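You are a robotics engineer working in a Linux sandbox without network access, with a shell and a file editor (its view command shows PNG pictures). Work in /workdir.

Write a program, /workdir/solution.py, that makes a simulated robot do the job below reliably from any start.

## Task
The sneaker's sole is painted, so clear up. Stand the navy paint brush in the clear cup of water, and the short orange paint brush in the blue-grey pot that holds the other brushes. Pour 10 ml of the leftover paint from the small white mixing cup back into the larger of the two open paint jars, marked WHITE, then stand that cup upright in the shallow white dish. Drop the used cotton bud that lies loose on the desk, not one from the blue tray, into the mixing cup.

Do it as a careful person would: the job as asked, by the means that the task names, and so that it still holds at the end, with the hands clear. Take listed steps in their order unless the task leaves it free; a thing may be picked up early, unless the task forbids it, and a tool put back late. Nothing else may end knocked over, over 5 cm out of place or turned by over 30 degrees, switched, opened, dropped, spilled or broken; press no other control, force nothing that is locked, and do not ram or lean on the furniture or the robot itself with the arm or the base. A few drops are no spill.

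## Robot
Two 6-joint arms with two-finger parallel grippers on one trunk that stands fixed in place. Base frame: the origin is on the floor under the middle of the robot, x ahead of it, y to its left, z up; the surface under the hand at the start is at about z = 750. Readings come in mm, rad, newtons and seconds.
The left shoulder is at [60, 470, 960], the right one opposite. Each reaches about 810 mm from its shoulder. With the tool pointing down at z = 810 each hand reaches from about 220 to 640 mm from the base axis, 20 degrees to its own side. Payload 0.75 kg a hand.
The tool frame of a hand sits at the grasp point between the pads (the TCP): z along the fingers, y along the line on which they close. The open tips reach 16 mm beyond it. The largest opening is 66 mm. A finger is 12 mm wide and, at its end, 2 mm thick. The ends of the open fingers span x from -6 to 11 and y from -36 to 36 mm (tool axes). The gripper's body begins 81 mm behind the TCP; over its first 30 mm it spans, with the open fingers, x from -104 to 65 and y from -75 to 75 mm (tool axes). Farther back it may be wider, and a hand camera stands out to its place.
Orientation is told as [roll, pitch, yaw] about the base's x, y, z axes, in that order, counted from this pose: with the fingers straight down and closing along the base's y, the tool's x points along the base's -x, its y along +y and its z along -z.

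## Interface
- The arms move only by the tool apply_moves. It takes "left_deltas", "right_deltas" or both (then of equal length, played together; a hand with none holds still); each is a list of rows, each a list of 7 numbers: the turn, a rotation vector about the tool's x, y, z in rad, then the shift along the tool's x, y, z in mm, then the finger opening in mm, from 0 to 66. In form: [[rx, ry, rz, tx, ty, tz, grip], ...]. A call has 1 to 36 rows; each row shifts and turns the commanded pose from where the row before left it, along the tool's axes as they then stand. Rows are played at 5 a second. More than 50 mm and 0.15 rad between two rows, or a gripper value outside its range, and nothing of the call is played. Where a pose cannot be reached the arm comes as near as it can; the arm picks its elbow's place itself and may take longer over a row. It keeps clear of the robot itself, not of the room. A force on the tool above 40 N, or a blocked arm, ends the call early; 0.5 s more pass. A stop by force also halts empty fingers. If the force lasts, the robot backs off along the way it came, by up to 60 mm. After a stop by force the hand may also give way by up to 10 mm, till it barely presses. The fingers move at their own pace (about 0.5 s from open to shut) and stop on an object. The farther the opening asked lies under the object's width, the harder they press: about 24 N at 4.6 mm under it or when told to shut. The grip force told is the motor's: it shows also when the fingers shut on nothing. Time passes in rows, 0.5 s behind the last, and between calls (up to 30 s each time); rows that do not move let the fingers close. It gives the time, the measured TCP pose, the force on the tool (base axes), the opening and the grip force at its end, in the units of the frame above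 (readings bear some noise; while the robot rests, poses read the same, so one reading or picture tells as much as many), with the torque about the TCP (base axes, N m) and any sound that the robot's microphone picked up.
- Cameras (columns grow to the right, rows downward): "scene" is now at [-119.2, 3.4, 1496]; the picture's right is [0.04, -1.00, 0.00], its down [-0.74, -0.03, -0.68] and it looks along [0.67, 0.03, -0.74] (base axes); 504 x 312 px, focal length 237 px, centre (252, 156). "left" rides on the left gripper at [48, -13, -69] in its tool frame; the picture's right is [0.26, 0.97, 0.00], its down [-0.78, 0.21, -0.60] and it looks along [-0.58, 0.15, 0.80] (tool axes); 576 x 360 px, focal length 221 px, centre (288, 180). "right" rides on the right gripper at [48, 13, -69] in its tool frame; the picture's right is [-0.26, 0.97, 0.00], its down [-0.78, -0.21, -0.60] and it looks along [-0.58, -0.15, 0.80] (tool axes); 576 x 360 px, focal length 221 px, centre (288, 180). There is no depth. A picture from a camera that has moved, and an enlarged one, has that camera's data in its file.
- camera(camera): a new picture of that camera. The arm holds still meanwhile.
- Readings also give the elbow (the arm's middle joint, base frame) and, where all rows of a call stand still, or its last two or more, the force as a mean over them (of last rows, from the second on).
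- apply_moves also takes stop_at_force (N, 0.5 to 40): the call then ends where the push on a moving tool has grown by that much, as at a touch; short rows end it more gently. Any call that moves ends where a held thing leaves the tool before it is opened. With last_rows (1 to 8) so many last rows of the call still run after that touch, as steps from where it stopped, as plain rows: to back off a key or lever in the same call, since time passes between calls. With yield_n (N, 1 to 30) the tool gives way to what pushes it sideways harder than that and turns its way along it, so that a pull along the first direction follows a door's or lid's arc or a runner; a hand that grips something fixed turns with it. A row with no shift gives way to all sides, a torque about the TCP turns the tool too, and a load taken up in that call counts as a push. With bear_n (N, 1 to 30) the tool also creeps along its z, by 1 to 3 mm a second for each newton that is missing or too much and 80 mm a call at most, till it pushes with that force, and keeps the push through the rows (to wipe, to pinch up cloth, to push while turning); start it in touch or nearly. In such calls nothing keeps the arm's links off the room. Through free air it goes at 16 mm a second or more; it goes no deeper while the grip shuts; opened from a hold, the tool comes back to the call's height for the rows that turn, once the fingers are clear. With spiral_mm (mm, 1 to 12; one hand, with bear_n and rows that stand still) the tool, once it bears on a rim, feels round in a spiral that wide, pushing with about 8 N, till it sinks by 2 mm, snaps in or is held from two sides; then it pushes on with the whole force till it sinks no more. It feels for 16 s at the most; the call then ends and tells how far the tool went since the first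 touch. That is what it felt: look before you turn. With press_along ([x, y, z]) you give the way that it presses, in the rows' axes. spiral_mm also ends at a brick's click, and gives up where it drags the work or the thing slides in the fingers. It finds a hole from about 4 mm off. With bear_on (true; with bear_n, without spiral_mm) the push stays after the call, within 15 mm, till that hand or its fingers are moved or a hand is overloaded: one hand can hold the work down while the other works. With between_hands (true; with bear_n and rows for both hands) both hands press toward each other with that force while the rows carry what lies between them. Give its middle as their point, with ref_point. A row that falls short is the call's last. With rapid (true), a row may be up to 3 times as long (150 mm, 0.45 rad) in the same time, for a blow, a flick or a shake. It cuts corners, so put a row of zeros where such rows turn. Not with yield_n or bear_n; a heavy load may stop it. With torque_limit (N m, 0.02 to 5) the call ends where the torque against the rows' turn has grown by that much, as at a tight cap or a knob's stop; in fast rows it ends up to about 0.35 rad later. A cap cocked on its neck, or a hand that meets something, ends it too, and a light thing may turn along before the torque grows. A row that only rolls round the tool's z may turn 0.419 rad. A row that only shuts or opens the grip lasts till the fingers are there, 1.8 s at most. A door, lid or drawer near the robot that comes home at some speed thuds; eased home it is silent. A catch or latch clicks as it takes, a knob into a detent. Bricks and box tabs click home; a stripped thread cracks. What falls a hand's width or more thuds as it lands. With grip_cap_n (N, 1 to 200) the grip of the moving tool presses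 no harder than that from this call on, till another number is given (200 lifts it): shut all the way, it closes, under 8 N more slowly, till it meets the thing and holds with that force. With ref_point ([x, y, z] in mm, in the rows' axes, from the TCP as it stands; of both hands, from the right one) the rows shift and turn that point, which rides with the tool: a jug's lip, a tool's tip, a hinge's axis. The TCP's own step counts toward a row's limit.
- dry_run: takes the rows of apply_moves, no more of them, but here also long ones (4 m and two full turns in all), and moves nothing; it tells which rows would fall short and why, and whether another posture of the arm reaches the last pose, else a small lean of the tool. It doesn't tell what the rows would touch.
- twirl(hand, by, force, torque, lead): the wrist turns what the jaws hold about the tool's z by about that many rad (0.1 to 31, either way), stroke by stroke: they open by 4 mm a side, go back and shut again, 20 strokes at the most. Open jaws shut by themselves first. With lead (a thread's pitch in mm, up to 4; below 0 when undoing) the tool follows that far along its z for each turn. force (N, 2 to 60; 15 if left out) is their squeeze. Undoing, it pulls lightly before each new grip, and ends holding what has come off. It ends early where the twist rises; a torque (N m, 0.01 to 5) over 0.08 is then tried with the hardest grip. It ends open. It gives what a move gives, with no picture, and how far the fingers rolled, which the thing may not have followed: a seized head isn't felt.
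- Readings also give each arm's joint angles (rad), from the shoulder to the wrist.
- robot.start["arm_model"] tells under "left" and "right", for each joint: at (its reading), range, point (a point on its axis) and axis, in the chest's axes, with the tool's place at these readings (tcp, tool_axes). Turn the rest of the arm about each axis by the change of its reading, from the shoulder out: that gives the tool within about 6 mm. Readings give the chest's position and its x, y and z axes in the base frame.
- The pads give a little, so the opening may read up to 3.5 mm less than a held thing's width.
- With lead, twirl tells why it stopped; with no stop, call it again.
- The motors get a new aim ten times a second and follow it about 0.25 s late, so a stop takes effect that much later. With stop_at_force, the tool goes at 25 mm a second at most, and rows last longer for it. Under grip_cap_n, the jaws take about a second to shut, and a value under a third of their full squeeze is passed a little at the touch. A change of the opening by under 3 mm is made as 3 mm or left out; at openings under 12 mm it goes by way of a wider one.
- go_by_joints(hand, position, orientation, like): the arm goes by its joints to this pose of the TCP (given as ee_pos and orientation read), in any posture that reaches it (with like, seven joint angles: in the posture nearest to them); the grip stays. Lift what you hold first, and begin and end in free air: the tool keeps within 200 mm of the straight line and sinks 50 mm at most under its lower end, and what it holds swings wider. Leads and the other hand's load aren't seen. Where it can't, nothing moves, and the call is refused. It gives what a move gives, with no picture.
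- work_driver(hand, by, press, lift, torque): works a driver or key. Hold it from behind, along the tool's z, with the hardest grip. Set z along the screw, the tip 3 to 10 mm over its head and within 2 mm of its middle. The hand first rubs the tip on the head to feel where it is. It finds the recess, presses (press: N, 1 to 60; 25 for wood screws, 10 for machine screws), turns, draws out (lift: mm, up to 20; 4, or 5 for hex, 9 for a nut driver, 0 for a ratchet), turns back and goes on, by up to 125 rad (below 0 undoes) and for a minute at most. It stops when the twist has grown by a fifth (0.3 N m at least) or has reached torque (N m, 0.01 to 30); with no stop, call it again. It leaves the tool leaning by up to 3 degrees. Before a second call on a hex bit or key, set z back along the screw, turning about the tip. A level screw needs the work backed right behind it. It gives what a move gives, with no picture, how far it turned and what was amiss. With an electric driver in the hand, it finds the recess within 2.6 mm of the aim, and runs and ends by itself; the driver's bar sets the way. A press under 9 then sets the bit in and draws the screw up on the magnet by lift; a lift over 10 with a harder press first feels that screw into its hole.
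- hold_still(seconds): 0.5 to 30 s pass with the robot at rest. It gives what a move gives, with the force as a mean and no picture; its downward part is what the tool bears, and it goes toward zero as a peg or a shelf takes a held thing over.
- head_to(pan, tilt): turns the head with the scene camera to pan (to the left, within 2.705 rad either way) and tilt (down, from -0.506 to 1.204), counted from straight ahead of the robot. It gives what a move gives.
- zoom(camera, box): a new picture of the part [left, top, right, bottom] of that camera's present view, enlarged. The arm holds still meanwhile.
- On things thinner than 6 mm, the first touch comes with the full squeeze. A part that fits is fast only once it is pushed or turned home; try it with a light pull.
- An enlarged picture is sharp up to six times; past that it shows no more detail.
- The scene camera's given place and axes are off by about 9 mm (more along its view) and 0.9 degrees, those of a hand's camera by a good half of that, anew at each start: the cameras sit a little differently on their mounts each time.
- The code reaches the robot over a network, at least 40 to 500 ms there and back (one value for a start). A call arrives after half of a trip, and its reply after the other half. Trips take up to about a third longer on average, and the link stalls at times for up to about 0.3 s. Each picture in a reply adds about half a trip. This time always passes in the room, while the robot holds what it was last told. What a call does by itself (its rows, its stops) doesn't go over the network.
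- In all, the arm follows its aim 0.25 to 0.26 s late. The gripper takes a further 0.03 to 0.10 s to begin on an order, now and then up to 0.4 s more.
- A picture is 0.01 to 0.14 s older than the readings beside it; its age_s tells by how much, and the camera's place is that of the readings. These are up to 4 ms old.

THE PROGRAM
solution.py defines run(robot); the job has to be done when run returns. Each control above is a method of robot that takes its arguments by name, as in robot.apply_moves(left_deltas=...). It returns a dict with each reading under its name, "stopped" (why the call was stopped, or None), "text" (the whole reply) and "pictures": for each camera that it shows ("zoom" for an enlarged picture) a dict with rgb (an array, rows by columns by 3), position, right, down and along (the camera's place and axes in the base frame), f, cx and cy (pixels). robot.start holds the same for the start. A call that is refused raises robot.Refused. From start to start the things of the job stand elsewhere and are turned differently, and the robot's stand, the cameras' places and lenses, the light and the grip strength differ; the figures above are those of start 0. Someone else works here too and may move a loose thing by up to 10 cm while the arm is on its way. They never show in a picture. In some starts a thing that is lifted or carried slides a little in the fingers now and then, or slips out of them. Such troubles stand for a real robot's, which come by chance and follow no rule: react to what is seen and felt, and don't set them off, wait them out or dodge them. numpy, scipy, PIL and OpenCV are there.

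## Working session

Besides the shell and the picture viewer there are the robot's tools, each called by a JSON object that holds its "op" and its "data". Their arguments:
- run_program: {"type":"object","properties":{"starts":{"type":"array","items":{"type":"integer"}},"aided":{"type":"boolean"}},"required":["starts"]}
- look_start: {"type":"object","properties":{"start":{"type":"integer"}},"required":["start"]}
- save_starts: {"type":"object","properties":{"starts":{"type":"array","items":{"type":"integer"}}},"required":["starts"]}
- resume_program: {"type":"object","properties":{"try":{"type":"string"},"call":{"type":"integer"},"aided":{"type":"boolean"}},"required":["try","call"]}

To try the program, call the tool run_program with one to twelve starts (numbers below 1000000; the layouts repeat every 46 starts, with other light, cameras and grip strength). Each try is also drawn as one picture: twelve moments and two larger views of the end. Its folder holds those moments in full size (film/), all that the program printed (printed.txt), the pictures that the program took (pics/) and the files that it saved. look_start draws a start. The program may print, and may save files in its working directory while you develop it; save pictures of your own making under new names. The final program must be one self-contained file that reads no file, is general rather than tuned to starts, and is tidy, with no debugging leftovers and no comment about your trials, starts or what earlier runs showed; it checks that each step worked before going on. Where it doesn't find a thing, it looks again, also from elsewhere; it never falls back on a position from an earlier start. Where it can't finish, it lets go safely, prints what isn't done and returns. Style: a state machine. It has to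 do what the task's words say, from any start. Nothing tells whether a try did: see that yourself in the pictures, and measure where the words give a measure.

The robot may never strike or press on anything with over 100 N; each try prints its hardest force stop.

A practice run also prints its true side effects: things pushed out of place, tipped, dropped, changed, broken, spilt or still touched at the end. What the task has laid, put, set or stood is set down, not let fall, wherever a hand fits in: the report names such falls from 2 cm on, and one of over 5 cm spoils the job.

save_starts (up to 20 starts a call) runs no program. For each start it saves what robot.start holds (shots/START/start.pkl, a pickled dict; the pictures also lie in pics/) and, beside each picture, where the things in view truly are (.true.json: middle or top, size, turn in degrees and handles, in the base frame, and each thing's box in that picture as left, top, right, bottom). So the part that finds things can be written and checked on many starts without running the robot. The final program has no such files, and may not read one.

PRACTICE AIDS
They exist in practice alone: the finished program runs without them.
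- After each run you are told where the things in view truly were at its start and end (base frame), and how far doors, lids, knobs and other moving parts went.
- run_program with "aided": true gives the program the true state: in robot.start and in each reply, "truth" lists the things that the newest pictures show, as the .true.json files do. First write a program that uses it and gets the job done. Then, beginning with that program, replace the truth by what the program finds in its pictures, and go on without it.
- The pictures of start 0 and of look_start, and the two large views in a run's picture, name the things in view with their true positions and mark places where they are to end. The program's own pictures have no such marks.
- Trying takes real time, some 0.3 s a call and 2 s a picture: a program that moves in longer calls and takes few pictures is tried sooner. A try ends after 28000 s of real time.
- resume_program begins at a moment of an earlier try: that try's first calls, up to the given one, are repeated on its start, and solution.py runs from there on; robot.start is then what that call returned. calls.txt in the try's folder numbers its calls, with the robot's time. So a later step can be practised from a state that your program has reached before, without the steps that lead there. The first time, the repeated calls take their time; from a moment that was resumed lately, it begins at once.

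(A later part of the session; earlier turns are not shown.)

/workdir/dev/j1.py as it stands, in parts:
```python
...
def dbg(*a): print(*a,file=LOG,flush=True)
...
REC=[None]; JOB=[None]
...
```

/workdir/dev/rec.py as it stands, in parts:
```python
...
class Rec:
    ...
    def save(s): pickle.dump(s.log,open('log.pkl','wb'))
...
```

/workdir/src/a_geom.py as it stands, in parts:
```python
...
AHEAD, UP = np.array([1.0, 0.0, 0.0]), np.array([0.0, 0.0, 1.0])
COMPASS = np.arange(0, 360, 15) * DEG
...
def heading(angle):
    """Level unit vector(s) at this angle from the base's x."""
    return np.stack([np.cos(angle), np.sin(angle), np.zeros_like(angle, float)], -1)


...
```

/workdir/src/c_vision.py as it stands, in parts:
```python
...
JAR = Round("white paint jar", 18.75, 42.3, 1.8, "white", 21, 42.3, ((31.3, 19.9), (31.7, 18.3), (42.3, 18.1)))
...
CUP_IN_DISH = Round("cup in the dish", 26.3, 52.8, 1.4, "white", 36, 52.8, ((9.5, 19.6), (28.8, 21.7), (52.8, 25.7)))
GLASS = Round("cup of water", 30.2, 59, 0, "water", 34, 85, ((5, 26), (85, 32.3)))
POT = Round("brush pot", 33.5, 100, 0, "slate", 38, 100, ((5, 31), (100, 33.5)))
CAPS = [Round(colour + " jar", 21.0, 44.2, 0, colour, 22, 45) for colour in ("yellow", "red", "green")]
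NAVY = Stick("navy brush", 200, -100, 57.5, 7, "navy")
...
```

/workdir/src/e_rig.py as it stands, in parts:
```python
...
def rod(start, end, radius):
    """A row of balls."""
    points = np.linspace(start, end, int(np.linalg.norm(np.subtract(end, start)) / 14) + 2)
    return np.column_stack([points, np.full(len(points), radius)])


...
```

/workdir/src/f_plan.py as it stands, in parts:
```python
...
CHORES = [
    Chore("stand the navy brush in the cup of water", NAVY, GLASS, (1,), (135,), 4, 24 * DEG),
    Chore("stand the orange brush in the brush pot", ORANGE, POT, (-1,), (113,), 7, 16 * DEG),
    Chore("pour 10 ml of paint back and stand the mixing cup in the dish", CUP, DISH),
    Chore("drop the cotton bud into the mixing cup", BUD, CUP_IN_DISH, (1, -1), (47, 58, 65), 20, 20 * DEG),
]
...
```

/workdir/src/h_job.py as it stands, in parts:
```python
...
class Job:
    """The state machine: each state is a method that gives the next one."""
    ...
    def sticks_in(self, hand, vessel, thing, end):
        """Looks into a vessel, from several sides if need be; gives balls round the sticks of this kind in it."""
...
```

```bash
cd /workdir && grep -v "^   look\|^   hold" runs/041_start39/dbg.txt | tail -60; ./py tmp/sheet2.py 041_start38 041_start39; cat tmp/sheet2.py
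```

```text
   !! Missing('the navy brush does not show where it was expected')
== recover:navy t=169 call 116
== look_over:navy t=169 call 116
   pot [3 2] water [2 3] navy [3 0] orange [1 1] cup [0 2] jar [-1  2] dish [-2  3]
   grasp right  tilt -30 bank 0 skew 15 1
== pick:navy t=175 call 124
   touch -1.9
   shut: width 4.7 force [-4.5 -1.8  3. ] toe z -1.5
== insert:navy t=203 call 142
   watch 1.00/1.0/0.5
   watch 1.00/0.9/3.0
   MOVED 151 navy paint brush [413.0, -104.0, 855.0] [403.0, -105.0, 844.0] t 222.1
== verify_stick:navy t=226 call 153
   sticks 0.84[-85. -16. 175.] 0.15[-78. -40. 174.] 0.10[-86.   5. 176.]
== look_over:orange t=233 call 157
   pot [2 2] water [1 3] orange [1 0] cup [-1  1] jar [-2  2] dish [-2  3]
   grasp right relay tilt -10 bank 0 skew 0 -1
== pick:orange t=238 call 165
   touch -0.1
   shut: width 5.6 force [ 0.9 -0.2  2.7] toe z -0.0
== lay_down:orange t=272 call 185
== look_over:orange t=286 call 192
   pot [2 2] water [1 2] cup [-1  1] jar [-2  1] dish [-2  2] orange [0 2]
   grasp right  tilt 10 bank 0 skew 15 -1
== pick:orange t=292 call 200
   touch 0.9
   MOVED 212 short orange paint brush [291.0, -36.0, 753.0] [301.0, -42.0, 754.0] t 315.8
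   shut: width 5.0 force [-3.8 -7.1  2.6] toe z 1.2
== insert:orange t=321 call 216
   watch 0.94/1.0/1.4
   watch 0.83/0.8/0.7
   MOVED 223 short orange paint brush [476.0, -282.0, 836.0] [471.0, -270.0, 822.0] t 335.9
== verify_stick:orange t=340 call 225
   sticks 0.72[ 28.  41. 138.] 0.35[ 38.  34. 135.] 0.22[-51.  -2. 135.]
== look_over:cup t=348 call 229
   pot [1 1] water [1 2] cup [-1  0] jar [-2  1] dish [-2  2]
   grasp left  tilt 52 bank 0 skew 77 1
== pick:cup t=352 call 237
   shut: width 50.2 force [-0.6  1.   4.6] toe z 29.2
== pour:cup t=373 call 247
   level jar [ 0 28.9 ]
   level jar [ 0 38.6 ]
   DOSE 10.7
   tilts [74.]
== stand_cup:cup t=424 call 273
== verify_cup:cup t=468 call 290
== look_over:bud t=473 call 294
   pot [1 1] water [1 2] jar [-2  1] cupd [-6  4]
   grasp left  tilt 40 bank 0 skew 0 -1
== pick:bud t=478 call 302
   touch 1.4
   shut: width 3.7 force [0.  0.1 2.7] toe z 1.6
== insert:bud t=508 call 319
   watch 0.96/1.0/3.7
   watch 0.90/0.6/3.7
   MOVED 326 cotton bud [384.0, 207.0, 813.0] [385.0, 208.0, 800.0] t 520.0
== verify_stick:bud t=524 call 328
   sticks 0.49[ 1. 33. 63.] 0.37[-18. -28.  64.] 0.35[-25.  23.  69.]
== look_over t=528 call 332
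   pot [1 1] water [1 2] jar [-2  1] cupd [-5  3]
# per try: the hand's zoom at each verification (last one before a head overview), and the jar before/after
import sys,glob,json,numpy as np,cv2
from PIL import Image
rows=[]
for r in sys.argv[1:]:
    P=[(f,json.load(open(f[:-3]+'json'))) for f in sorted(glob.glob(f'runs/{r}/pics/*.png'),key=lambda f:int(f.split('/')[-1].split('_')[0])) if 'scene' not in f]
    rd=lambda f:np.array(Image.open(f).convert('RGB'))
    head=[j['position'][2]>1300 for f,j in P]
    ends=[i for i in range(len(P)-1) if not head[i] and all(head[i+1:i+7]) and len(head[i+1:i+7])==6 and 'zoom' in P[i][0]]
    def el(j):
        d=np.array([(288-j['cx'])/j['f'],(180-j['cy'])/j['f'],1])@np.array([j['right'],j['down'],j['along']]); return np.degrees(np.arcsin(-d[2]/np.linalg.norm(d)))
    ends=ends[-4:]
    low=[P[i][0] for i in range(ends[1],ends[2]) if not head[i] and 'zoom' in P[i][0] and el(P[i][1])<52]
    F=[P[i][0] for i in ends[:2]]+([low[0],low[max(len(low)-2,0)]] if low else [P[0][0]]*2)+[P[i][0] for i in ends[2:]]
    row=np.hstack([cv2.resize(rd(f)[:,48:528],(240,180),interpolation=cv2.INTER_AREA) for f in F]); cv2.putText(row,r,(4,16),0,.55,(255,0,0),2); rows.append(row)
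Image.fromarray(np.vstack(rows)).save('tmp/a.png')
```

View /workdir/tmp/a.png

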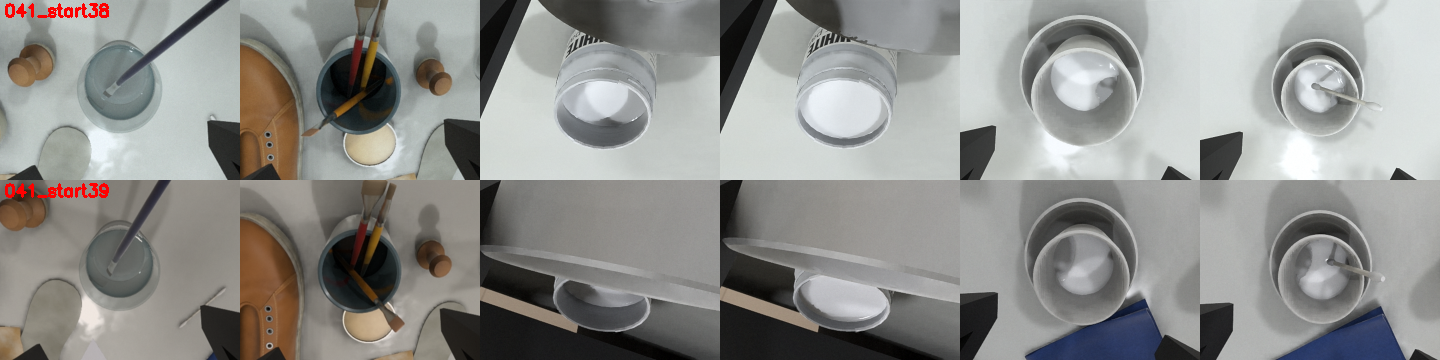

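```bash
cd /workdir && sed -n 280,345p runs/039_start39/calls.txt | cut -c1-150; cat runs/039_start39/printed.txt; cat dev/rec.py
```

```text
280 444.1 s hold_still
281 444.2 s camera
282 444.4 s zoom
283 448.2 s apply_moves
284 449.1 s go_by_joints
285 449.2 s zoom
286 449.4 s zoom
287 449.5 s zoom
288 449.8 s zoom
289 449.9 s zoom
290 450.1 s zoom
291 458.6 s apply_moves
292 459.4 s apply_moves
293 460.2 s apply_moves
294 461.4 s hold_still
295 461.4 s camera
296 466.7 s apply_moves
297 467.5 s go_by_joints
298 467.6 s zoom
299 467.8 s zoom
300 467.9 s zoom
301 468.1 s zoom
302 468.2 s zoom
303 468.4 s zoom
304 476.6 s apply_moves
305 477.7 s hold_still
306 477.8 s camera
307 477.9 s zoom
308 487.4 s apply_moves
309 488.5 s hold_still
310 488.6 s camera
311 490.5 s apply_moves
312 491.9 s apply_moves
313 493.5 s apply_moves
314 494.3 s apply_moves
315 495.1 s apply_moves
316 495.9 s apply_moves
317 496.8 s apply_moves
318 497.6 s apply_moves
319 498.4 s apply_moves
320 499.2 s apply_moves
321 500.1 s apply_moves
322 506.1 s apply_moves
323 507.3 s apply_moves
324 508.5 s apply_moves
325 509.8 s apply_moves
326 512.2 s apply_moves
327 513.3 s hold_still
328 513.4 s camera
329 515.2 s apply_moves
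330 520.8 s apply_moves
331 521.7 s go_by_joints
332 521.8 s zoom
333 521.9 s zoom
334 522.1 s zoom
335 522.2 s zoom
336 522.4 s zoom
337 522.5 s zoom
338 531.3 s apply_moves
339 532.4 s hold_still
340 532.5 s camera
341 532.7 s zoom
342 536.5 s apply_moves
343 537.6 s hold_still
344 537.7 s camera
345 537.8 s zoom
by its level the jar has got 10.2 ml
trouble: the cotton bud does not show where it was expected
trouble: the cotton bud is not in the hand
trouble: the cotton bud is nowhere to be seen
trouble: the cotton bud is nowhere to be seen
not done: drop the cotton bud into the mixing cup
import pickle, time
class Rec:
    def __init__(s,robot):
        s._r=robot; s.start=robot.start; s.Refused=robot.Refused; s.log=[('start',{},robot.start)]; s.tag=''; s.truth={}
        s._t(robot.start)
    def _t(s,o):
        for t in o.get('truth') or []: s.truth[t['name']]=t
    def __getattr__(s,name):
        def f(**k):
            o=getattr(s._r,name)(**k); o['tag']=s.tag; s.log.append((name,k,o)); s._t(o)
            return o
        return f
    def save(s): pickle.dump(s.log,open('log.pkl','wb'))
np.set_printoptions(precision=2,suppress=True,linewidth=200)
```

```bash
cd /workdir && cat > dev/j4.py <<'EOF'

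_choose=Job.choose; DONE=[0]
def choose(job):
    if len(job.calibrated)==2 and not DONE[0]:
        DONE[0]=1; job.rig.standing[GLASS]=job.sticks_in('right',GLASS,NAVY,1); dbg('navy',job.rig.standing[GLASS][-1:])
    return _choose(job)
Job.choose=choose
def run(robot):
    r=REC[0]=Rec(robot); job=JOB[0]=Job(r)
    job.chores=[CHORES[-1]]; job.on_desk=[*CAPS,POT,GLASS,JAR,CUP_IN_DISH]; job.poured=True
    job.rig.standing[GLASS]=np.vstack([rod(30*w+85*UP,87*w+171*UP,12) for w in heading(COMPASS[::2])])
    try: job.run()
    finally: r.save()
EOF
./mk dev/rec.py dev/j1.py dev/j4.py
```

```text
(no output)
```

{"op": "resume_program", "data": {"try": "039_start39", "call": 331, "aided": true}}

```text
start 39: the program ran to its end; ended at 1085 s after 432 calls; force stops 2, the hardest at 42 N; side effects: none; picture: runs/042_start39/film.png
truly, at the start (base frame, mm): navy paint brush middle [299.0, -362.0, 753.0], turned 61.0 degrees; rinsing cup middle [434.0, -96.0, 793.0], turned -55.0 degrees; short orange paint brush middle [249.0, -128.0, 753.0], turned 152.0 degrees; brush pot middle [455.0, -275.0, 800.0], turned 180.0 degrees; mixing cup middle [244.0, 59.0, 773.0], turned 126.0 degrees; white paint jar middle [235.0, 150.0, 771.0], turned -160.0 degrees; white paint dish middle [383.0, 188.0, 764.0], turned 14.0 degrees; cotton bud middle [445.0, 31.0, 752.0], turned -12.0 degrees; red paint brush middle [435.0, -282.0, 838.0], turned 179.0 degrees; yellow paint brush middle [434.0, -269.0, 837.0], turned -178.0 degrees; wax dauber middle [442.0, -192.0, 785.0], turned 180.0 degrees; yellow jar cap middle [434.0, 296.0, 789.0], turned -90.0 degrees; open wax tin middle [540.0, -245.0, 760.0], turned 180.0 degrees; folded cleaning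 cloth middle [505.0, 160.0, 753.0], its own corners [[567.0, 230.0, 751.0], [560.0, 230.0, 753.0], [561.0, 226.0, 754.0], [565.0, 223.0, 756.0]], 27% lying open; yellow paint jar middle [434.0, 296.0, 771.0], turned -90.0 degrees; red jar cap middle [497.0, 316.0, 789.0], turned -90.0 degrees
truly, at the end (base frame, mm): rinsing cup middle [434.0, -96.0, 793.0], turned -55.0 degrees; short orange paint brush middle [472.0, -270.0, 822.0], turned 74.0 degrees; brush pot middle [455.0, -275.0, 800.0], turned 180.0 degrees; mixing cup middle [385.0, 191.0, 780.0], turned -128.0 degrees; white paint jar middle [235.0, 150.0, 771.0], turned -160.0 degrees; white paint dish middle [383.0, 188.0, 764.0], turned 14.0 degrees; cotton bud middle [457.0, -76.0, 752.0], turned -48.0 degrees; black jar cap middle [436.0, 372.0, 789.0], turned -90.0 degrees; red paint brush middle [434.0, -281.0, 837.0], turned 179.0 degrees; yellow paint brush middle [434.0, -269.0, 837.0], turned -178.0 degrees; black paint jar middle [436.0, 372.0, 771.0], turned -90.0 degrees; yellow jar cap middle [434.0, 296.0, 789.0], turned -90.0 degrees; sponge middle [470.0, 580.0, 766.0]; yellow paint jar middle [434.0, 296.0, 771.0], turned -90.0 degrees; red jar cap middle [497.0, 316.0, 789.0], turned -90.0 degrees; kitchen scale tare button middle [454.0, -655.0, 769.0], slid to -0.0 (shut 0.0, open 2.0)
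truly, parts that move: kitchen scale tare button slides from 0 (shut) to 2 (open) mm: -0 at the start, -0 to -0 on the way, -0 at the end; spare caps drawer slides from 0 (shut) to 120 (open) mm: 0 at the start, 0 to 0 on the way, 0 at the end; eyelets drawer slides from 0 (shut) to 120 (open) mm: 0 at the start, 0 to 0 on the way, 0 at the end
trouble: the cotton bud is nowhere to be seen
trouble: the cotton bud cannot be taken where it was expected
trouble: the left arm was stopped: stopped in row 1 (left hand): the force on the tool passed its limit at 42 N (the readings are from after the stop); the commanded pose is now the measured one
trouble: the left arm was stopped: stopped in row 7 (left hand): the force on the tool passed its limit at 40 N (the readings are from after the stop); the commanded pose is now the measured one
not done: drop the cotton bud into the mixing cup
```

```bash
cd /workdir && cat runs/042_start39/dbg.txt | cut -c1-170 | tail -90; cat tmp/m.py tmp/idx.py
```

```text
   MOVED 396 cotton bud [740.0, 641.0, 756.0] [740.0, 608.0, 756.0] t 1045.6
   MOVED 396 cotton bud [740.0, 641.0, 756.0] [740.0, 619.0, 756.0] t 1045.6
   MOVED 396 cotton bud [740.0, 641.0, 756.0] [740.0, 630.0, 756.0] t 1045.6
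   MOVED 397 cotton bud [740.0, 641.0, 756.0] [740.0, 608.0, 756.0] t None
   MOVED 397 cotton bud [740.0, 641.0, 756.0] [740.0, 619.0, 756.0] t None
   MOVED 397 cotton bud [740.0, 641.0, 756.0] [740.0, 630.0, 756.0] t None
   look l 0mm *bud 0.92/1.0 +0 [ -2.7 -11.3]
   grasp left  tilt 20 bank -10 skew 10 1
== pick:bud t=1046 call 397
   MOVED 398 cotton bud [740.0, 641.0, 756.0] [740.0, 608.0, 756.0] t 1048.8
   MOVED 398 cotton bud [740.0, 641.0, 756.0] [740.0, 619.0, 756.0] t 1048.8
   MOVED 398 cotton bud [740.0, 641.0, 756.0] [740.0, 630.0, 756.0] t 1048.8
   MOVED 399 cotton bud [740.0, 641.0, 756.0] [740.0, 608.0, 756.0] t 1049.6
   MOVED 399 cotton bud [740.0, 641.0, 756.0] [740.0, 619.0, 756.0] t 1049.6
   MOVED 399 cotton bud [740.0, 641.0, 756.0] [740.0, 630.0, 756.0] t 1049.6
   MOVED 400 cotton bud [740.0, 641.0, 756.0] [740.0, 608.0, 756.0] t 1050.8
   MOVED 400 cotton bud [740.0, 641.0, 756.0] [740.0, 619.0, 756.0] t 1050.8
   MOVED 400 cotton bud [740.0, 641.0, 756.0] [740.0, 630.0, 756.0] t 1050.8
   MOVED 401 cotton bud [740.0, 641.0, 756.0] [740.0, 608.0, 756.0] t None
   MOVED 401 cotton bud [740.0, 641.0, 756.0] [740.0, 619.0, 756.0] t None
   MOVED 401 cotton bud [740.0, 641.0, 756.0] [740.0, 630.0, 756.0] t None
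   look l 0mm *bud 0.71/1.0 +0 [-1.5 13. ]
   grasp left  tilt 30 bank 0 skew 10 1
== pick:bud t=1051 call 401
   MOVED 402 cotton bud [740.0, 641.0, 756.0] [740.0, 608.0, 756.0] t 1053.7
   MOVED 402 cotton bud [740.0, 641.0, 756.0] [740.0, 619.0, 756.0] t 1053.7
   MOVED 402 cotton bud [740.0, 641.0, 756.0] [740.0, 630.0, 756.0] t 1053.7
   MOVED 403 cotton bud [740.0, 641.0, 756.0] [740.0, 608.0, 756.0] t 1054.6
   MOVED 403 cotton bud [740.0, 641.0, 756.0] [740.0, 619.0, 756.0] t 1054.6
   MOVED 403 cotton bud [740.0, 641.0, 756.0] [740.0, 630.0, 756.0] t 1054.6
   MOVED 404 cotton bud [740.0, 641.0, 756.0] [740.0, 608.0, 756.0] t 1055.4
   MOVED 404 cotton bud [740.0, 641.0, 756.0] [740.0, 619.0, 756.0] t 1055.4
   MOVED 404 cotton bud [740.0, 641.0, 756.0] [740.0, 630.0, 756.0] t 1055.4
   MOVED 405 cotton bud [740.0, 641.0, 756.0] [740.0, 608.0, 756.0] t 1056.5
   MOVED 405 cotton bud [740.0, 641.0, 756.0] [740.0, 619.0, 756.0] t 1056.5
   MOVED 405 cotton bud [740.0, 641.0, 756.0] [740.0, 630.0, 756.0] t 1056.5
   MOVED 406 cotton bud [740.0, 641.0, 756.0] [740.0, 608.0, 756.0] t None
   MOVED 406 cotton bud [740.0, 641.0, 756.0] [740.0, 619.0, 756.0] t None
   MOVED 406 cotton bud [740.0, 641.0, 756.0] [740.0, 630.0, 756.0] t None
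   look l 0mm *bud 0.92/0.9 +0 [ -0.1 -13.1]
   grasp left  tilt 20 bank -10 skew 10 1
== pick:bud t=1056 call 406
   MOVED 407 cotton bud [740.0, 641.0, 756.0] [740.0, 608.0, 756.0] t 1059.8
   MOVED 407 cotton bud [740.0, 641.0, 756.0] [740.0, 619.0, 756.0] t 1059.8
   MOVED 407 cotton bud [740.0, 641.0, 756.0] [740.0, 630.0, 756.0] t 1059.8
   MOVED 408 cotton bud [740.0, 641.0, 756.0] [740.0, 608.0, 756.0] t 1060.6
   MOVED 408 cotton bud [740.0, 641.0, 756.0] [740.0, 619.0, 756.0] t 1060.6
   MOVED 408 cotton bud [740.0, 641.0, 756.0] [740.0, 630.0, 756.0] t 1060.6
   MOVED 409 cotton bud [740.0, 641.0, 756.0] [740.0, 608.0, 756.0] t 1061.5
   MOVED 409 cotton bud [740.0, 641.0, 756.0] [740.0, 619.0, 756.0] t 1061.5
   MOVED 409 cotton bud [740.0, 641.0, 756.0] [740.0, 630.0, 756.0] t 1061.5
   MOVED 410 cotton bud [740.0, 641.0, 756.0] [740.0, 608.0, 756.0] t 1062.4
   MOVED 410 cotton bud [740.0, 641.0, 756.0] [740.0, 619.0, 756.0] t 1062.4
   MOVED 410 cotton bud [740.0, 641.0, 756.0] [740.0, 630.0, 756.0] t 1062.4
   MOVED 411 cotton bud [740.0, 641.0, 756.0] [740.0, 608.0, 756.0] t 1063.5
   MOVED 411 cotton bud [740.0, 641.0, 756.0] [740.0, 619.0, 756.0] t 1063.5
   MOVED 411 cotton bud [740.0, 641.0, 756.0] [740.0, 630.0, 756.0] t 1063.5
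   MOVED 412 cotton bud [740.0, 641.0, 756.0] [740.0, 608.0, 756.0] t None
   MOVED 412 cotton bud [740.0, 641.0, 756.0] [740.0, 619.0, 756.0] t None
   MOVED 412 cotton bud [740.0, 641.0, 756.0] [740.0, 630.0, 756.0] t None
   look l 0mm *bud 0.85/1.0 +0 [-2.5  4.7]
   MOVED 413 cotton bud [740.0, 641.0, 756.0] [740.0, 608.0, 756.0] t 1067.6
   MOVED 413 cotton bud [740.0, 641.0, 756.0] [740.0, 619.0, 756.0] t 1067.6
   MOVED 413 cotton bud [740.0, 641.0, 756.0] [740.0, 630.0, 756.0] t 1067.6
   MOVED 414 cotton bud [740.0, 641.0, 756.0] [740.0, 608.0, 756.0] t 1069.2
   MOVED 414 cotton bud [740.0, 641.0, 756.0] [740.0, 619.0, 756.0] t 1069.2
   MOVED 414 cotton bud [740.0, 641.0, 756.0] [740.0, 630.0, 756.0] t 1069.2
   MOVED 415 cotton bud [740.0, 641.0, 756.0] [740.0, 608.0, 756.0] t 1070.0
   MOVED 415 cotton bud [740.0, 641.0, 756.0] [740.0, 619.0, 756.0] t 1070.0
   MOVED 415 cotton bud [740.0, 641.0, 756.0] [740.0, 630.0, 756.0] t 1070.0
   MOVED 416 cotton bud [740.0, 641.0, 756.0] [740.0, 608.0, 756.0] t 1070.9
   MOVED 416 cotton bud [740.0, 641.0, 756.0] [740.0, 619.0, 756.0] t 1070.9
   MOVED 416 cotton bud [740.0, 641.0, 756.0] [740.0, 630.0, 756.0] t 1070.9
   MOVED 417 cotton bud [740.0, 641.0, 756.0] [740.0, 608.0, 756.0] t 1071.7
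   MOVED 417 cotton bud [740.0, 641.0, 756.0] [740.0, 619.0, 756.0] t 1071.7
   MOVED 417 cotton bud [740.0, 641.0, 756.0] [740.0, 630.0, 756.0] t 1071.7
   MOVED 418 cotton bud [740.0, 641.0, 756.0] [740.0, 608.0, 756.0] t 1073.6
   MOVED 418 cotton bud [740.0, 641.0, 756.0] [740.0, 619.0, 756.0] t 1073.6
   MOVED 418 cotton bud [740.0, 641.0, 756.0] [740.0, 630.0, 756.0] t 1073.6
   !! Trouble('the left arm was stopped: stopped in row 7 (left hand): the force on the tool passed its limit at 40 N (the readings are from after the stop); the commande
== recover:bud t=1074 call 418
   MOVED 419 cotton bud [740.0, 641.0, 756.0] [740.0, 608.0, 756.0] t 1075.6
   MOVED 419 cotton bud [740.0, 641.0, 756.0] [740.0, 619.0, 756.0] t 1075.6
   MOVED 419 cotton bud [740.0, 641.0, 756.0] [740.0, 630.0, 756.0] t 1075.6
== look_over:bud t=1076 call 419
   MOVED 423 cotton bud [740.0, 641.0, 756.0] [457.0, -76.0, 752.0] t None
   pot [-2  4] water [-2  3] jar [-4  2] cupd [-5  2]
== give_up:bud t=1081 call 427
== look_over t=1081 call 427
   pot [-2  4] water [-2  3] jar [-4  2] cupd [-5  2]
# montage of numbered pictures of a run
import sys,glob,numpy as np,cv2
from PIL import Image
T=[]
for a in sys.argv[1:]:
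    if '_start' in a: r=a; continue
    f=glob.glob(f'runs/{r}/pics/{int(a):03d}_*.png')[0]; im=cv2.resize(np.array(Image.open(f).convert('RGB')),(480,300),interpolation=cv2.INTER_AREA); cv2.putText(im,r[-2:]+':'+a,(4,16),0,.55,(255,0,0),2); T.append(im)
while len(T)%3: T.append(T[0]*0)
Image.fromarray(np.vstack([np.hstack(T[i:i+3]) for i in range(0,len(T),3)])).save('tmp/a.png')
import sys,glob,json,numpy as np
r=sys.argv[1]
P=[(f,json.load(open(f[:-3]+'json'))) for f in sorted(glob.glob(f'runs/{r}/pics/*.png'),key=lambda f:int(f.split('/')[-1].split('_')[0]))]
o=[];n=0
for f,j in P:
    k=f.split('/')[-1][:-4]
    if j['position'][2]>1300:
        if not n: o.append('H'+k.split('_')[0])
        n+=1
    else:
        if n: o[-1]+='x%d'%n; n=0
        o.append(k.split('_')[0]+k.split('_')[1][0]+('(%d,%d,%d)'%tuple(j['position']) if 'zoom' not in k else ''))
print(' '.join(o))
```

View /workdir/runs/042_start39/film.png

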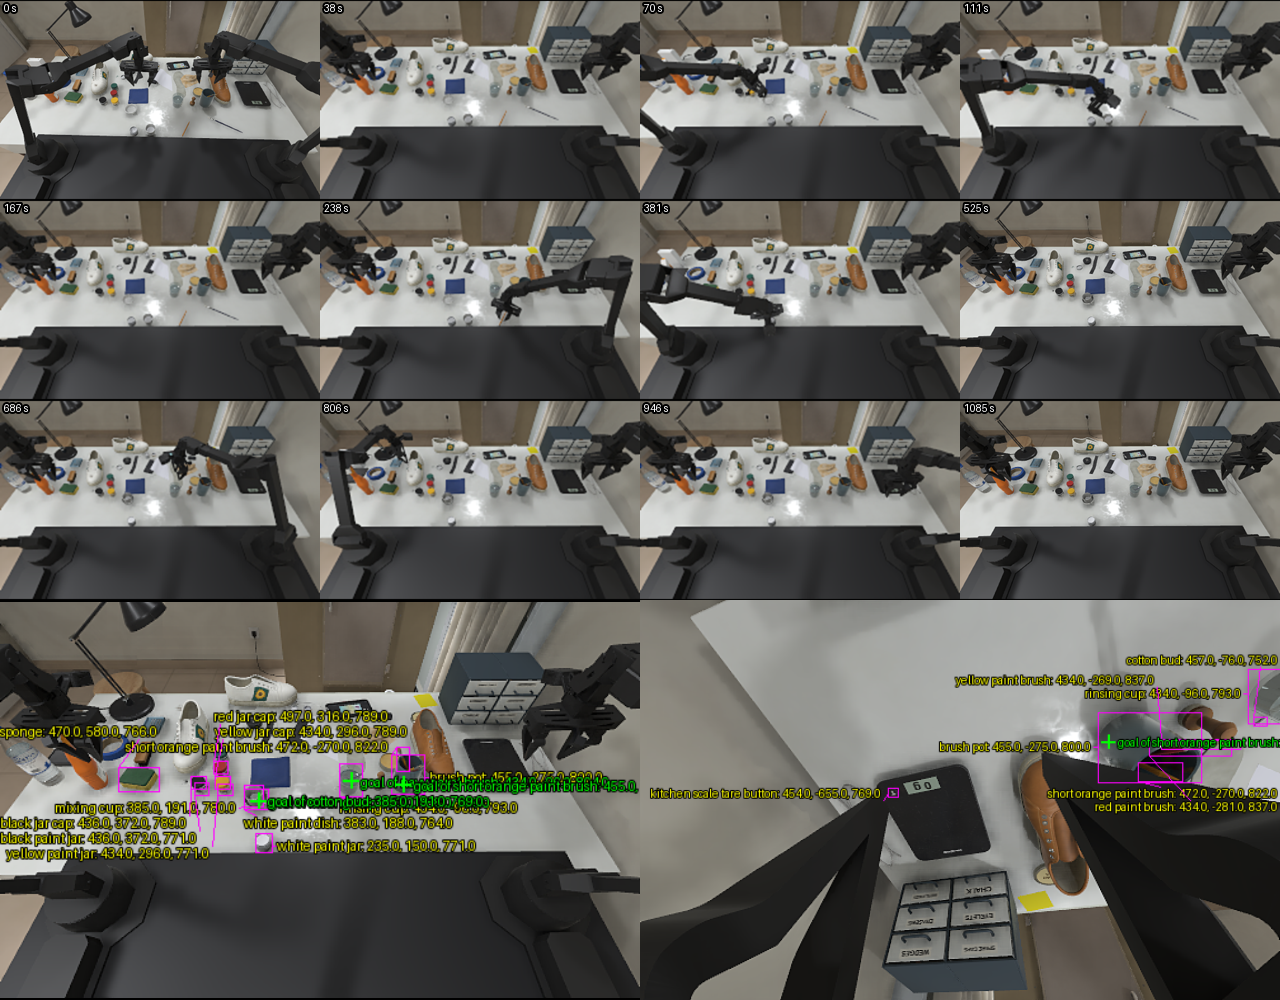

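```bash
cd /workdir && grep -v MOVED runs/042_start39/dbg.txt | cut -c1-150 | grep -v "look . .*mm  +" | head -120; sed -n 150,440p src/c_vision.py | grep -n "def " 
```

```text
== wake:bud t=522 call 1
== look_over:bud t=524 call 5
   pot [1 5] water [1 6] jar [-2  7] cupd [-2  7]
== calibrate:bud t=524 call 11 left
== look_over:bud t=546 call 23
   pot [2 3] water [2 5] jar [-1  5] cupd [0 6]
== calibrate:bud t=553 call 31 right
== look_over:bud t=577 call 43
   pot [3 6] water [2 6] jar [0 6] cupd [0 7]
== look:bud t=589 call 52 right cup of water [[ 480.37  -89.75  843.5 ]
 [ 478.86  -78.31  843.5 ]
 [ 474.44  -67.65  843.5 ]
 [ 467.42  -58.5   843.5 ]
 [ 458.27  -51.48  843.5 ]
 [ 447.61  -47.06  843.5 ]
 [ 436.17  -45.55  843.5 ]
 [ 424.73  -47.06  843.5 ]
 [ 414.07  -51.48  843.5 ]
 [ 404.91  -58.5   843.5 ]
 [ 397.89  -67.65  843.5 ]
 [ 393.47  -78.31  843.5 ]
 [ 391.97  -89.75  843.5 ]
 [ 393.47 -101.19  843.5 ]
 [ 397.89 -111.85  843.5 ]
 [ 404.91 -121.01  843.5 ]
 [ 414.07 -128.03  843.5 ]
 [ 424.73 -132.45  843.5 ]
 [ 436.17 -133.95  843.5 ]
 [ 447.61 -132.45  843.5 ]
 [ 458.27 -128.03  843.5 ]
 [ 467.42 -121.01  843.5 ]
 [ 474.44 -111.85  843.5 ]
 [ 478.86 -101.19  843.5 ]
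 [ 471.53  -89.75  750.  ]
 [ 470.32  -80.6   750.  ]
 [ 466.79  -72.07  750.  ]
 [ 461.17  -64.75  750.  ]
 [ 453.85  -59.13  750.  ]
 [ 445.32  -55.6   750.  ]
 [ 436.17  -54.39  750.  ]
 [ 427.01  -55.6   750.  ]
 [ 418.49  -59.13  750.  ]
 [ 411.16  -64.75  750.  ]
 [ 405.54  -72.07  750.  ]
 [ 402.01  -80.6   750.  ]
 [ 400.81  -89.75  750.  ]
 [ 402.01  -98.91  750.  ]
 [ 405.54 -107.43  750.  ]
 [ 411.16 -114.76  750.  ]
 [ 418.49 -120.38  750.  ]
 [ 427.01 -123.91  750.  ]
 [ 436.17 -125.11  750.  ]
 [ 445.32 -123.91  750.  ]
 [ 453.85 -120.38  750.  ]
 [ 461.17 -114.76  750.  ]
 [ 466.79 -107.43  750.  ]
 [ 470.32  -98.91  750.  ]] 2.2
   sticks 0.83[-85. -19. 174.] 0.12[-76. -42. 174.] 0.11[-87.   3. 174.]
navy [[-85.43 -19.12 173.73   5.  ]]
== examine:bud t=590 call 55 white paint jar
   look l 6mm *jar 0.99/1.0 +1 [-3.9  0. ]
   look l 2mm *jar 1.00/1.0 +0 [-0. -0.]
   look l 3mm *jar 1.00/1.0 +1 [-0.3 -1. ]
== examine:bud t=612 call 69 cup of water
   look r 2mm *water 0.95/1.0 +1 [-0.8  0. ]
   look r 3mm *water 0.92/1.0 +0 [-0.9  1. ]
   look r 4mm *water 0.93/1.0 +1 [-1.8 -0.7]
== search:bud t=635 call 83 cotton bud
   buds 0.61[480. -63.] 0.56[663. 501.] 0.51[528. 464.] 0.50[624. -91.]
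   buds 
   buds 
   buds 
   buds 
   buds 
   buds 0.50[461. -72.]
   buds 0.55[ 470. -117.] 0.53[480. -88.]
   buds 0.69[459. -72.] 0.61[ 399. -107.] 0.54[ 441. -102.]
   buds 0.69[459. -72.]
   buds 
   buds 
   buds 
   buds 
   buds 
   buds 
   buds 
   buds 0.66[673. 326.]
   buds 0.62[668. 330.] 0.56[699. 325.]
   buds 0.61[676. 326.]
   buds 0.61[675. 325.]
   buds 
   buds 
   buds 
   buds 
   buds 
   buds 0.70[641. 433.] 0.51[607. 451.]
   buds 0.65[701. 446.] 0.62[645. 498.] 0.58[616. 427.] 0.51[661. 443.]
   buds 0.60[633. 503.] 0.54[605. 487.]
   buds 0.58[621. 426.]
   buds 
   !! Trouble('the cotton bud is nowhere to be seen')
== recover:bud t=812 call 217
== look_over:bud t=812 call 217
   pot [-2  4] water [-2  3] jar [-4  2] cupd [-5  2]
== search:bud t=816 call 225 cotton bud
   buds 0.60[661. 496.] 0.57[637. -90.] 0.54[453. -73.] 0.52[ 509. -121.] 0.50[ 451. -128.]
   buds 
   buds 
   buds 
   buds 
   buds 
   buds 
   buds 
   buds 
   buds 
   buds 
   buds 
   buds 
   buds 
   buds 0.69[675. 325.]
   buds 0.60[676. 324.]
8:    def __init__(self, middle, z, half, step, yaw=0.0):
14:    def point(self, row, column):
23:    def corners(self, height):
27:    def holds(self, points):
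34:def sample(image, pixels, order=1, mode="nearest"):
38:def edge_field(image, contrast):
45:def blurred(field, blur):
49:def edge_votes(field, pixels, ahead):
59:def best_climb(score, trials, fields, strides, apart):
77:def peaks(score, count, spacing):
84:def lying_at(state):
101:    def clear(self):
105:    def missing(self):
109:def trace(view, thing, pose, reach):
134:    def slopes(aside):
169:def find_round(view, thing, area):
199:def find_lines(area, level, step, turn, reach, rate):
213:def beside(image, rows, columns=0):
218:def ridges(image, rows, slack=0.0):
224:def find_bud(view, area):
229:    def rate(grid):
241:def find_brush(view, thing, area):
247:    def rate(grid):
264:def brush_state(view, image, thing, line):
285:def find(view, thing, area):
```

```bash
cd /workdir && grep -v MOVED runs/042_start39/dbg.txt | cut -c1-150 | grep -v "look . .*mm  +" | grep -v "buds $" | tail -n +100 | head -70; sed -n 150,440p src/c_vision.py
```

```text
   !! Missing('the cotton bud cannot be taken where it was expected')
== recover:bud t=988 call 353
== look_over:bud t=988 call 353
   pot [-2  4] water [-2  3] jar [-4  2] cupd [-5  2]
== search:bud t=995 call 361 cotton bud
   buds 0.63[662. 495.] 0.56[637. -91.] 0.55[454. -74.]
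   buds 0.68[756. 448.] 0.67[685. 463.] 0.66[654. 460.] 0.61[718. 455.] 0.56[727. 427.] 0.51[697. 420.]
   buds 0.76[719. 515.] 0.67[748. 441.]
   grasp left  tilt 30 bank 0 skew 10 -1
== pick:bud t=1008 call 369
   !! Trouble('the left arm was stopped: stopped in row 1 (left hand): the force on the tool passed its limit at 42 N (the readings are from after the
== recover:bud t=1015 call 371
== look_over:bud t=1015 call 371
   pot [-2  4] water [-2  3] jar [-4  2] cupd [-5  2]
== search:bud t=1020 call 379 cotton bud
   buds 0.57[453. -73.] 0.56[660. 494.] 0.52[609. -96.]
   buds 0.87[709. 496.] 0.57[751. 499.]
   buds 0.60[694. 536.]
   buds 0.79[731. 501.] 0.58[712. 447.]
   grasp left  tilt 30 bank 0 skew 10 1
== pick:bud t=1039 call 391
   look l 0mm *bud 0.92/1.0 +0 [ -2.7 -11.3]
   grasp left  tilt 20 bank -10 skew 10 1
== pick:bud t=1046 call 397
   look l 0mm *bud 0.71/1.0 +0 [-1.5 13. ]
   grasp left  tilt 30 bank 0 skew 10 1
== pick:bud t=1051 call 401
   look l 0mm *bud 0.92/0.9 +0 [ -0.1 -13.1]
   grasp left  tilt 20 bank -10 skew 10 1
== pick:bud t=1056 call 406
   look l 0mm *bud 0.85/1.0 +0 [-2.5  4.7]
   !! Trouble('the left arm was stopped: stopped in row 7 (left hand): the force on the tool passed its limit at 40 N (the readings are from after the
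== recover:bud t=1074 call 418
== look_over:bud t=1076 call 419
   pot [-2  4] water [-2  3] jar [-4  2] cupd [-5  2]
== give_up:bud t=1081 call 427
== look_over t=1081 call 427
   pot [-2  4] water [-2  3] jar [-4  2] cupd [-5  2]
        order = np.argsort(colours.min(1))
        return np.median(colours[order[len(order) // 2:len(order) * 5 // 6]], 0)


class Grid:
    """Pixels `step` mm apart on a level plane; the columns run along `yaw`."""

    def __init__(self, middle, z, half, step, yaw=0.0):
        self.size = tuple(2 * int(h / step) + 1 for h in half)
        axes = rot_z(yaw)[:, :2] * step
        corner = np.r_[middle[:2], z] - axes @ (np.array(self.size) // 2)
        self.to_base = np.vstack([np.column_stack([axes, corner]), [0, 0, 1]])

    def point(self, row, column):
        return (np.stack([column, row, np.ones_like(row)], -1) @ self.to_base.T)[..., :3]


@dataclass
class Area:
    middle: np.ndarray
    half: tuple

    def corners(self, height):
        ways = np.column_stack(combinations((1, -1), (1, -1), (0, 1)))
        return np.r_[self.middle[:2], DESK] + ways * [*self.half, height]

    def holds(self, points):
        return (np.abs(points[..., :2] - self.middle[:2]) <= self.half).all(-1)


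WORK_AREA = Area(np.array([430.0, -20.0]), (235, 540))


def sample(image, pixels, order=1, mode="nearest"):
    return map_coordinates(image, [pixels[..., 1] - 0.5, pixels[..., 0] - 0.5], order=order, mode=mode)


def edge_field(image, contrast):
    """Edges as complex numbers: twice the gradient's angle, and a length that levels off at 1."""
    smooth = cv2.GaussianBlur(image, (0, 0), 0.7)
    slope = np.atleast_3d(cv2.Sobel(smooth, cv2.CV_32F, 1, 0) + 1j * cv2.Sobel(smooth, cv2.CV_32F, 0, 1)) / 8
    return (slope ** 2).mean(2) / ((np.abs(slope) ** 2).mean(2) + (contrast / 2) ** 2)


def blurred(field, blur):
    return cv2.GaussianBlur(field.real, (0, 0), blur) + 1j * cv2.GaussianBlur(field.imag, (0, 0), blur)


def edge_votes(field, pixels, ahead):
    """How well the edges at these pixels run toward the pixels `ahead`, from -1 to 1."""
    way = (ahead - pixels) @ [1, 1j] + 1e-9
    return -(sample(field, pixels, mode="constant") * np.conj(way) / way).real


CLIMB_STEPS = np.array([np.zeros(6)] + [sign * row for sign in (1, -1) for row in [
    *np.eye(6), *(np.eye(6)[i] + way * np.eye(6)[j] for i in range(3) for j in range(3, 6) for way in (1, -1))]])


def best_climb(score, trials, fields, strides, apart):
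    """The best score and change (turn, shift) that is reached uphill from the best few trials, field by field."""
    scores = np.concatenate([score(part, fields[0]) for part in np.array_split(trials, len(trials) // 500 + 1)])
    starts, results = [], []
    for trial in trials[np.argsort(-scores)[:200]]:
        if len(starts) < 6 and all(np.abs(trial - other).max() > apart for other in starts):
            starts.append(trial)
    for change in starts:
        for field, stride in zip(fields, strides):
            for _ in range(15):
                values = score(change + stride * CLIMB_STEPS, field)
                change = change + stride * CLIMB_STEPS[values.argmax()]
                if values.argmax() == 0:
                    break
        results.append((values.max(), change))
    return max(results, key=lambda result: result[0])


def peaks(score, count, spacing):
    """Row and column of the best local maxima."""
    rows, columns = np.nonzero(score >= np.maximum(cv2.dilate(score, np.ones((spacing, spacing))), 1e-3))
    best = np.argsort(-score[rows, columns])[:count]
    return list(zip(rows[best], columns[best]))


def lying_at(state):
    """The frame(s) of a thing that is at x, y and turned by yaw."""
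    return frame(rot_z(state[..., 2]), state * [1, 1, 0] + DESK * UP)


@dataclass
class Trace:
    """Where a picture shows a thing's outline: for each point found, a line through the picture."""
    points: np.ndarray    # in the thing's own frame
    normals: np.ndarray   # across the outline in the picture
    offsets: np.ndarray   # of that line from the picture's centre, in focal lengths
    sigmas: np.ndarray
    shown: float          # share of the outline that is in view
    quality: float        # how clearly that share shows, 0 to 1
    shift: float          # mm between the outline and where it was expected

    @property
    def clear(self):
        return self.quality > 0.7 and self.shown > 0.3

    @property
    def missing(self):
        return self.quality < 0.7 and self.shown > 0.3


def trace(view, thing, pose, reach):
    """Follows a thing's outline in the picture, up to `reach` mm from where `pose` puts it."""
    own, across, widths = thing.outline()
    shown = view.sees(place(pose, own))
    if isinstance(thing, Round) and thing in CAPS:   # only against the desk is a cap's edge clear
        shown &= (across @ pose[:3, :3].T) @ unit(pose[:3, 3] + thing.level * UP - view.pose[:3, 3]) > -0.05
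    if shown.sum() < 8:
        return Trace(own[:0], np.zeros((0, 2)), np.zeros(0), np.zeros(0), shown.mean(), 0.0, 0.0)
    own, across, widths = own[shown], across[shown], widths[shown]
    points = place(pose, own)
    pixels, depth = view.project(points)
    scale = view.f / depth
    tangents = unit(view.project(place(pose, own + 0.2 * np.cross(UP, across)))[0] - pixels)
    outward = view.project(place(pose, own + across))[0] - pixels
    normals = tangents[:, ::-1] * [1, -1]
    normals *= np.sign((normals * outward).sum(1))[:, None]
    is_stick = isinstance(thing, Stick)
    per_mm = (normals * outward).sum(1)
    half = np.maximum(0.9, widths / 2 * (scale if is_stick else per_mm))
    pitch = max(0.5, np.median(scale) * np.clip(reach / 25, 1 / 6, 1 / 3))
    farthest = int(reach * np.median(scale) / pitch)
    steps = np.arange(-farthest - farthest // 3 - 5, farthest + farthest // 3 + 6) * pitch
    spread = np.where(widths > 0, 1.0, 0.3 if is_stick else 1.0) * np.maximum(scale, 1)
    image = view.channel(thing.colour)

    def slopes(aside):
        spots = pixels[:, None] + (steps + aside[:, None])[..., None] * normals[:, None]
        profile = np.mean([sample(image, spots + (k * spread[:, None] * tangents)[:, None])
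                           for k in (-1.4, -0.7, 0, 0.7, 1.4)], 0)
        return 3 * gaussian_filter1d(profile, 1.5, order=1, mode="nearest")

    rising, falling = slopes(-half * (widths > 0)), -slopes(half * (widths > 0))
    band = rising + falling
    if not is_stick:   # a rim that is wide enough to show both edges may be darker than what lies beside it
        either = np.maximum(rising, -0.6 * rising) + np.maximum(falling, -0.6 * falling)
        band = np.where(half[:, None] > 1.2, either, band)
    response = np.where((widths > 0)[:, None], band / 2, falling if is_stick else rising) / clear_contrast(thing)
    clarity = np.tanh(cv2.dilate(response, np.ones((1, 3))).clip(0))
    bulge = own[:, 0] * (normals @ normals[0]) * (widths > 0) if is_stick else np.ones(len(own))
    whole, third = np.arange(-farthest, farthest + 1), np.arange(-(farthest // 3), farthest // 3 + 1)
    shifts = np.column_stack(combinations(whole, whole, third))   # in the picture, and a turn or a change of size
    lengths = np.linalg.norm(shifts * [1, 1, 3], axis=1)
    shifts, lengths = shifts[lengths <= farthest], lengths[lengths <= farthest]
    bins = np.rint(shifts @ np.vstack([normals.T, bulge / (np.abs(bulge).max() + 1e-9)])).astype(int) + len(steps) // 2
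    rows = np.arange(len(own))
    scores = (clarity + 0.3 * np.tanh(response / 2))[rows, bins].mean(1) - 1e-3 * lengths
    if is_stick:   # seen aslant, a ferrule's far end comes near enough to pass for the handle's
        scores[(np.abs(steps[bins]) > reach * per_mm + 2)[:, widths == 0].any(1)] = -np.inf
    best = scores.argmax()
    window = bins[best][:, None] + np.arange(-3, 4)
    top = window[rows, response[rows[:, None], window].argmax(1)]
    before, peak, after = (response[rows, top + k] for k in (-1, 0, 1))
    good = (peak > 0.4) & (peak >= before) & (peak >= after)
    moved = steps[top] + pitch * (before - after) / np.minimum(2 * (before - 2 * peak + after), -1e-9)
    offsets = (((pixels - view.centre) * normals).sum(1) + moved) / view.f
    sigmas = np.hypot(0.5 / view.f, 0.4 / depth) * np.where(is_stick & (widths == 0), 2.5, 1)
    return Trace(own[good], normals[good], offsets[good], sigmas[good], shown.mean(),
                 clarity[rows, bins[best]].mean(), lengths[best] * pitch / np.median(scale))


def find_round(view, thing, area):
    """Places that show this round thing's circle and colour."""
    grid = Grid(area.middle, DESK + thing.level, np.add(area.half, thing.radius), 1.0)
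    flat, known = view.flatten(view.log, grid)
    field = edge_field(flat @ np.float32(CHANNEL[thing.colour]), clear_contrast(thing)) * known
    span = np.arange(-int(thing.radius) - 3, int(thing.radius) + 4)
    spots = span + 1j * span[:, None]
    ring = np.exp(-0.5 * (np.abs(spots) - thing.radius) ** 2)
    ring = ring / ring.sum() * np.exp(2j * np.angle(spots))
    score = sum(cv2.filter2D(np.float32(part(field)), -1, np.float32(part(ring)), borderType=cv2.BORDER_CONSTANT)
                for part in (np.real, np.imag))
    desk, inside = view.desk_colour(area), spots[np.abs(spots) < 0.8 * thing.radius]
    found = []
    for row, column in peaks(score, 25, 9):
        middle = grid.point(row, column)
        if area.holds(middle):
            rows = np.clip(row + inside.imag.astype(int), 0, flat.shape[0] - 1)
            columns = np.clip(column + inside.real.astype(int), 0, flat.shape[1] - 1)
            disc = flat[rows, columns][known[rows, columns]]
            if len(disc) > len(inside) / 2 and HAS_COLOUR[thing.colour](*(np.median(disc, 0) - desk)):
                found.append((score[row, column], np.r_[middle[:2], 0.0]))
    if thing is JAR:   # its lid shows the same ring, but no wall under it
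        edges = blurred(edge_field(view.log, 0.06), 1)
        for index, (score, state) in enumerate(found):
            around = heading(bearing(view.pose[:2, 3] - state[:2]) + np.linspace(-1.3, 1.3, 16))
            foot = place(lying_at(state), 20.5 * np.stack([around, around + 0.01 * np.cross(UP, around)]))
            found[index] = (score + edge_votes(edges, *view.project(foot)[0]).mean(), state)
    return sorted(found, key=lambda candidate: -candidate[0])


def find_lines(area, level, step, turn, reach, rate):
    """The best lines in an area, as (score, state); `rate(grid)` scores those along a grid's rows."""
    found = []
    for yaw in np.arange(0, np.pi, turn):
        grid = Grid(area.middle, DESK + level, np.abs(rot_z(yaw)[:2, :2]) @ area.half + reach, step, yaw)
        score = rate(grid)
        found += [(score[peak], np.r_[grid.point(*peak)[:2], yaw]) for peak in peaks(score, 6, 15)]
    apart = []
    for score, state in sorted(found, key=lambda candidate: -candidate[0]):
        if area.holds(state) and all(np.linalg.norm(state[:2] - other[:2]) > 30 for _, other in apart):
            apart.append((score, state))
    return apart


def beside(image, rows, columns=0):
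    """The image moved by so many rows and columns, one way and the other."""
    return [np.roll(image, (way * rows, way * columns), (0, 1)) for way in (1, -1)]


def ridges(image, rows, slack=0.0):
    """How much brighter each pixel is than both of those so many rows away."""
    above, below = (image - other for other in beside(image, rows))
    return np.minimum((above + below) / 2, 3 * np.minimum(above, below) + slack)


def find_bud(view, area):
    """Places on the bare desk that show a fine line with a bright bulb at each end."""
    tint = view.log - view.desk_colour(area)
    image = np.dstack([view.channel("white"), np.float32((np.ptp(tint, axis=2) < 0.25) & (tint.min(2) > -0.8))])

    def rate(grid):
        flat, known = view.flatten(image, grid)
        gray = cv2.GaussianBlur(flat[..., 0], (0, 0), 2.5, sigmaY=0.5)
        bright = cv2.dilate(np.tanh(ridges(gray, 4, 0.03) / 0.1), np.ones((3, 1)))
        fine = cv2.dilate(np.tanh((2 * gray - sum(beside(gray, 2))) / 0.12), np.ones((3, 1)))
        line, bare = cv2.blur(fine, (65, 1)), cv2.blur(flat[..., 1] * known, (81, 13))
        around = np.maximum(*beside(cv2.blur(fine, (15, 1)), 0, 47)) + np.maximum(*beside(line, 10))
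        return ((np.minimum(*beside(bright, 0, 29)) + line) / 2 - 0.35 * around) * np.clip(4 * bare - 3, 0, 1)

    return [(score, state) for score, state in find_lines(area, BUD.level, 1.0, 4 * DEG, 55, rate) if score > 0.5]


def find_brush(view, thing, area):
    """Places that show a handle of this brush's colour; those off the bare desk count for less."""
    image = view.channel(thing.colour)
    if thing is NAVY:   # closes the gloss along the handle
        image = cv2.morphologyEx(image, cv2.MORPH_CLOSE, np.ones((3, 3)))

    def rate(grid):
        flat, known = view.flatten(image, grid)
        ridge = ridges(cv2.GaussianBlur(flat, (0, 0), 2.5, sigmaY=0.6), 4)
        return cv2.blur(np.clip(ridge / 0.5, -0.3, 1) * known, (int((thing.neck - thing.tail) / 1.5), 1))

    found, desk = [], view.desk_colour(area)
    for score, line in find_lines(area, thing.level, 1.5, 2 * DEG, thing.length / 2, rate)[:8]:
        state = brush_state(view, image, thing, line)
        handle, aside = place(lying_at(state), thing.outline()[0]), 9 * heading(state[2] + np.pi / 2)
        handle = handle[view.sees(handle)]
        if len(handle):
            own, *flanks = (view.colour(handle + way * aside) - desk for way in (0, 1, -1))
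            if HAS_COLOUR["navy" if thing is NAVY else "warm"](*own):
                found.append((score * (1 if np.min(flanks) > -0.8 else 0.5), state))
    return sorted(found, key=lambda candidate: -candidate[0])[:2]


def brush_state(view, image, thing, line):
    """Finds from its taper and its ferrule which way round a brush lies on this line, from its handle's ends where."""
    strip, known = view.flatten(np.dstack([image, view.channel("white")]),
                                Grid(line, DESK + thing.level, (170, 8), 0.5, line[2]))
    (flat, gray), (ground, light) = strip.transpose(2, 0, 1), np.minimum(strip[0], strip[-1]).T
    depth = np.median((flat - ground).max(0)[260:420])
    widths = 0.5 * np.clip(2 * (flat - ground) / max(depth, 0.1) - 0.5, 0, 1).sum(0)
    dark = np.tanh((light - gray.min(0)) / 0.3)
    usable = known.all(0) & (np.maximum(flat[0], flat[-1]) < np.median(ground) + depth / 2) \
        & (light > np.percentile(light, 75) - 0.8)
    way, shift = combinations((1, -1), np.arange(-80.0, 81))
    own = way[:, None] * (np.linspace(-170, 170, len(widths)) - shift[:, None])
    errors = np.select([np.abs(own) > thing.length / 2, own < thing.neck],
                       [widths + dark, np.abs(widths - thing.widths(own))], np.abs(widths - 2) / 2 + 2 * (1 - dark))
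    rough = np.argmin(errors @ usable)
    ends = np.exp(-((own - thing.tail) / 3) ** 2) - np.exp(-((own - thing.neck) / 3) ** 2)
    near = (way == way[rough]) & (np.abs(shift - shift[rough]) <= 25)
    best = np.argmax(np.where(near, way * (ends @ (np.gradient(widths) * usable)), -np.inf))
    return np.r_[line[:2] + shift[best] * heading(line[2])[:2], line[2] + (way[best] < 0) * np.pi]


def find(view, thing, area):
    """Places in the area where the picture may show the thing, as (score, state), best first."""
    if thing is BUD:
        return find_bud(view, area)
    return (find_round if isinstance(thing, Round) else find_brush)(view, thing, area)
```

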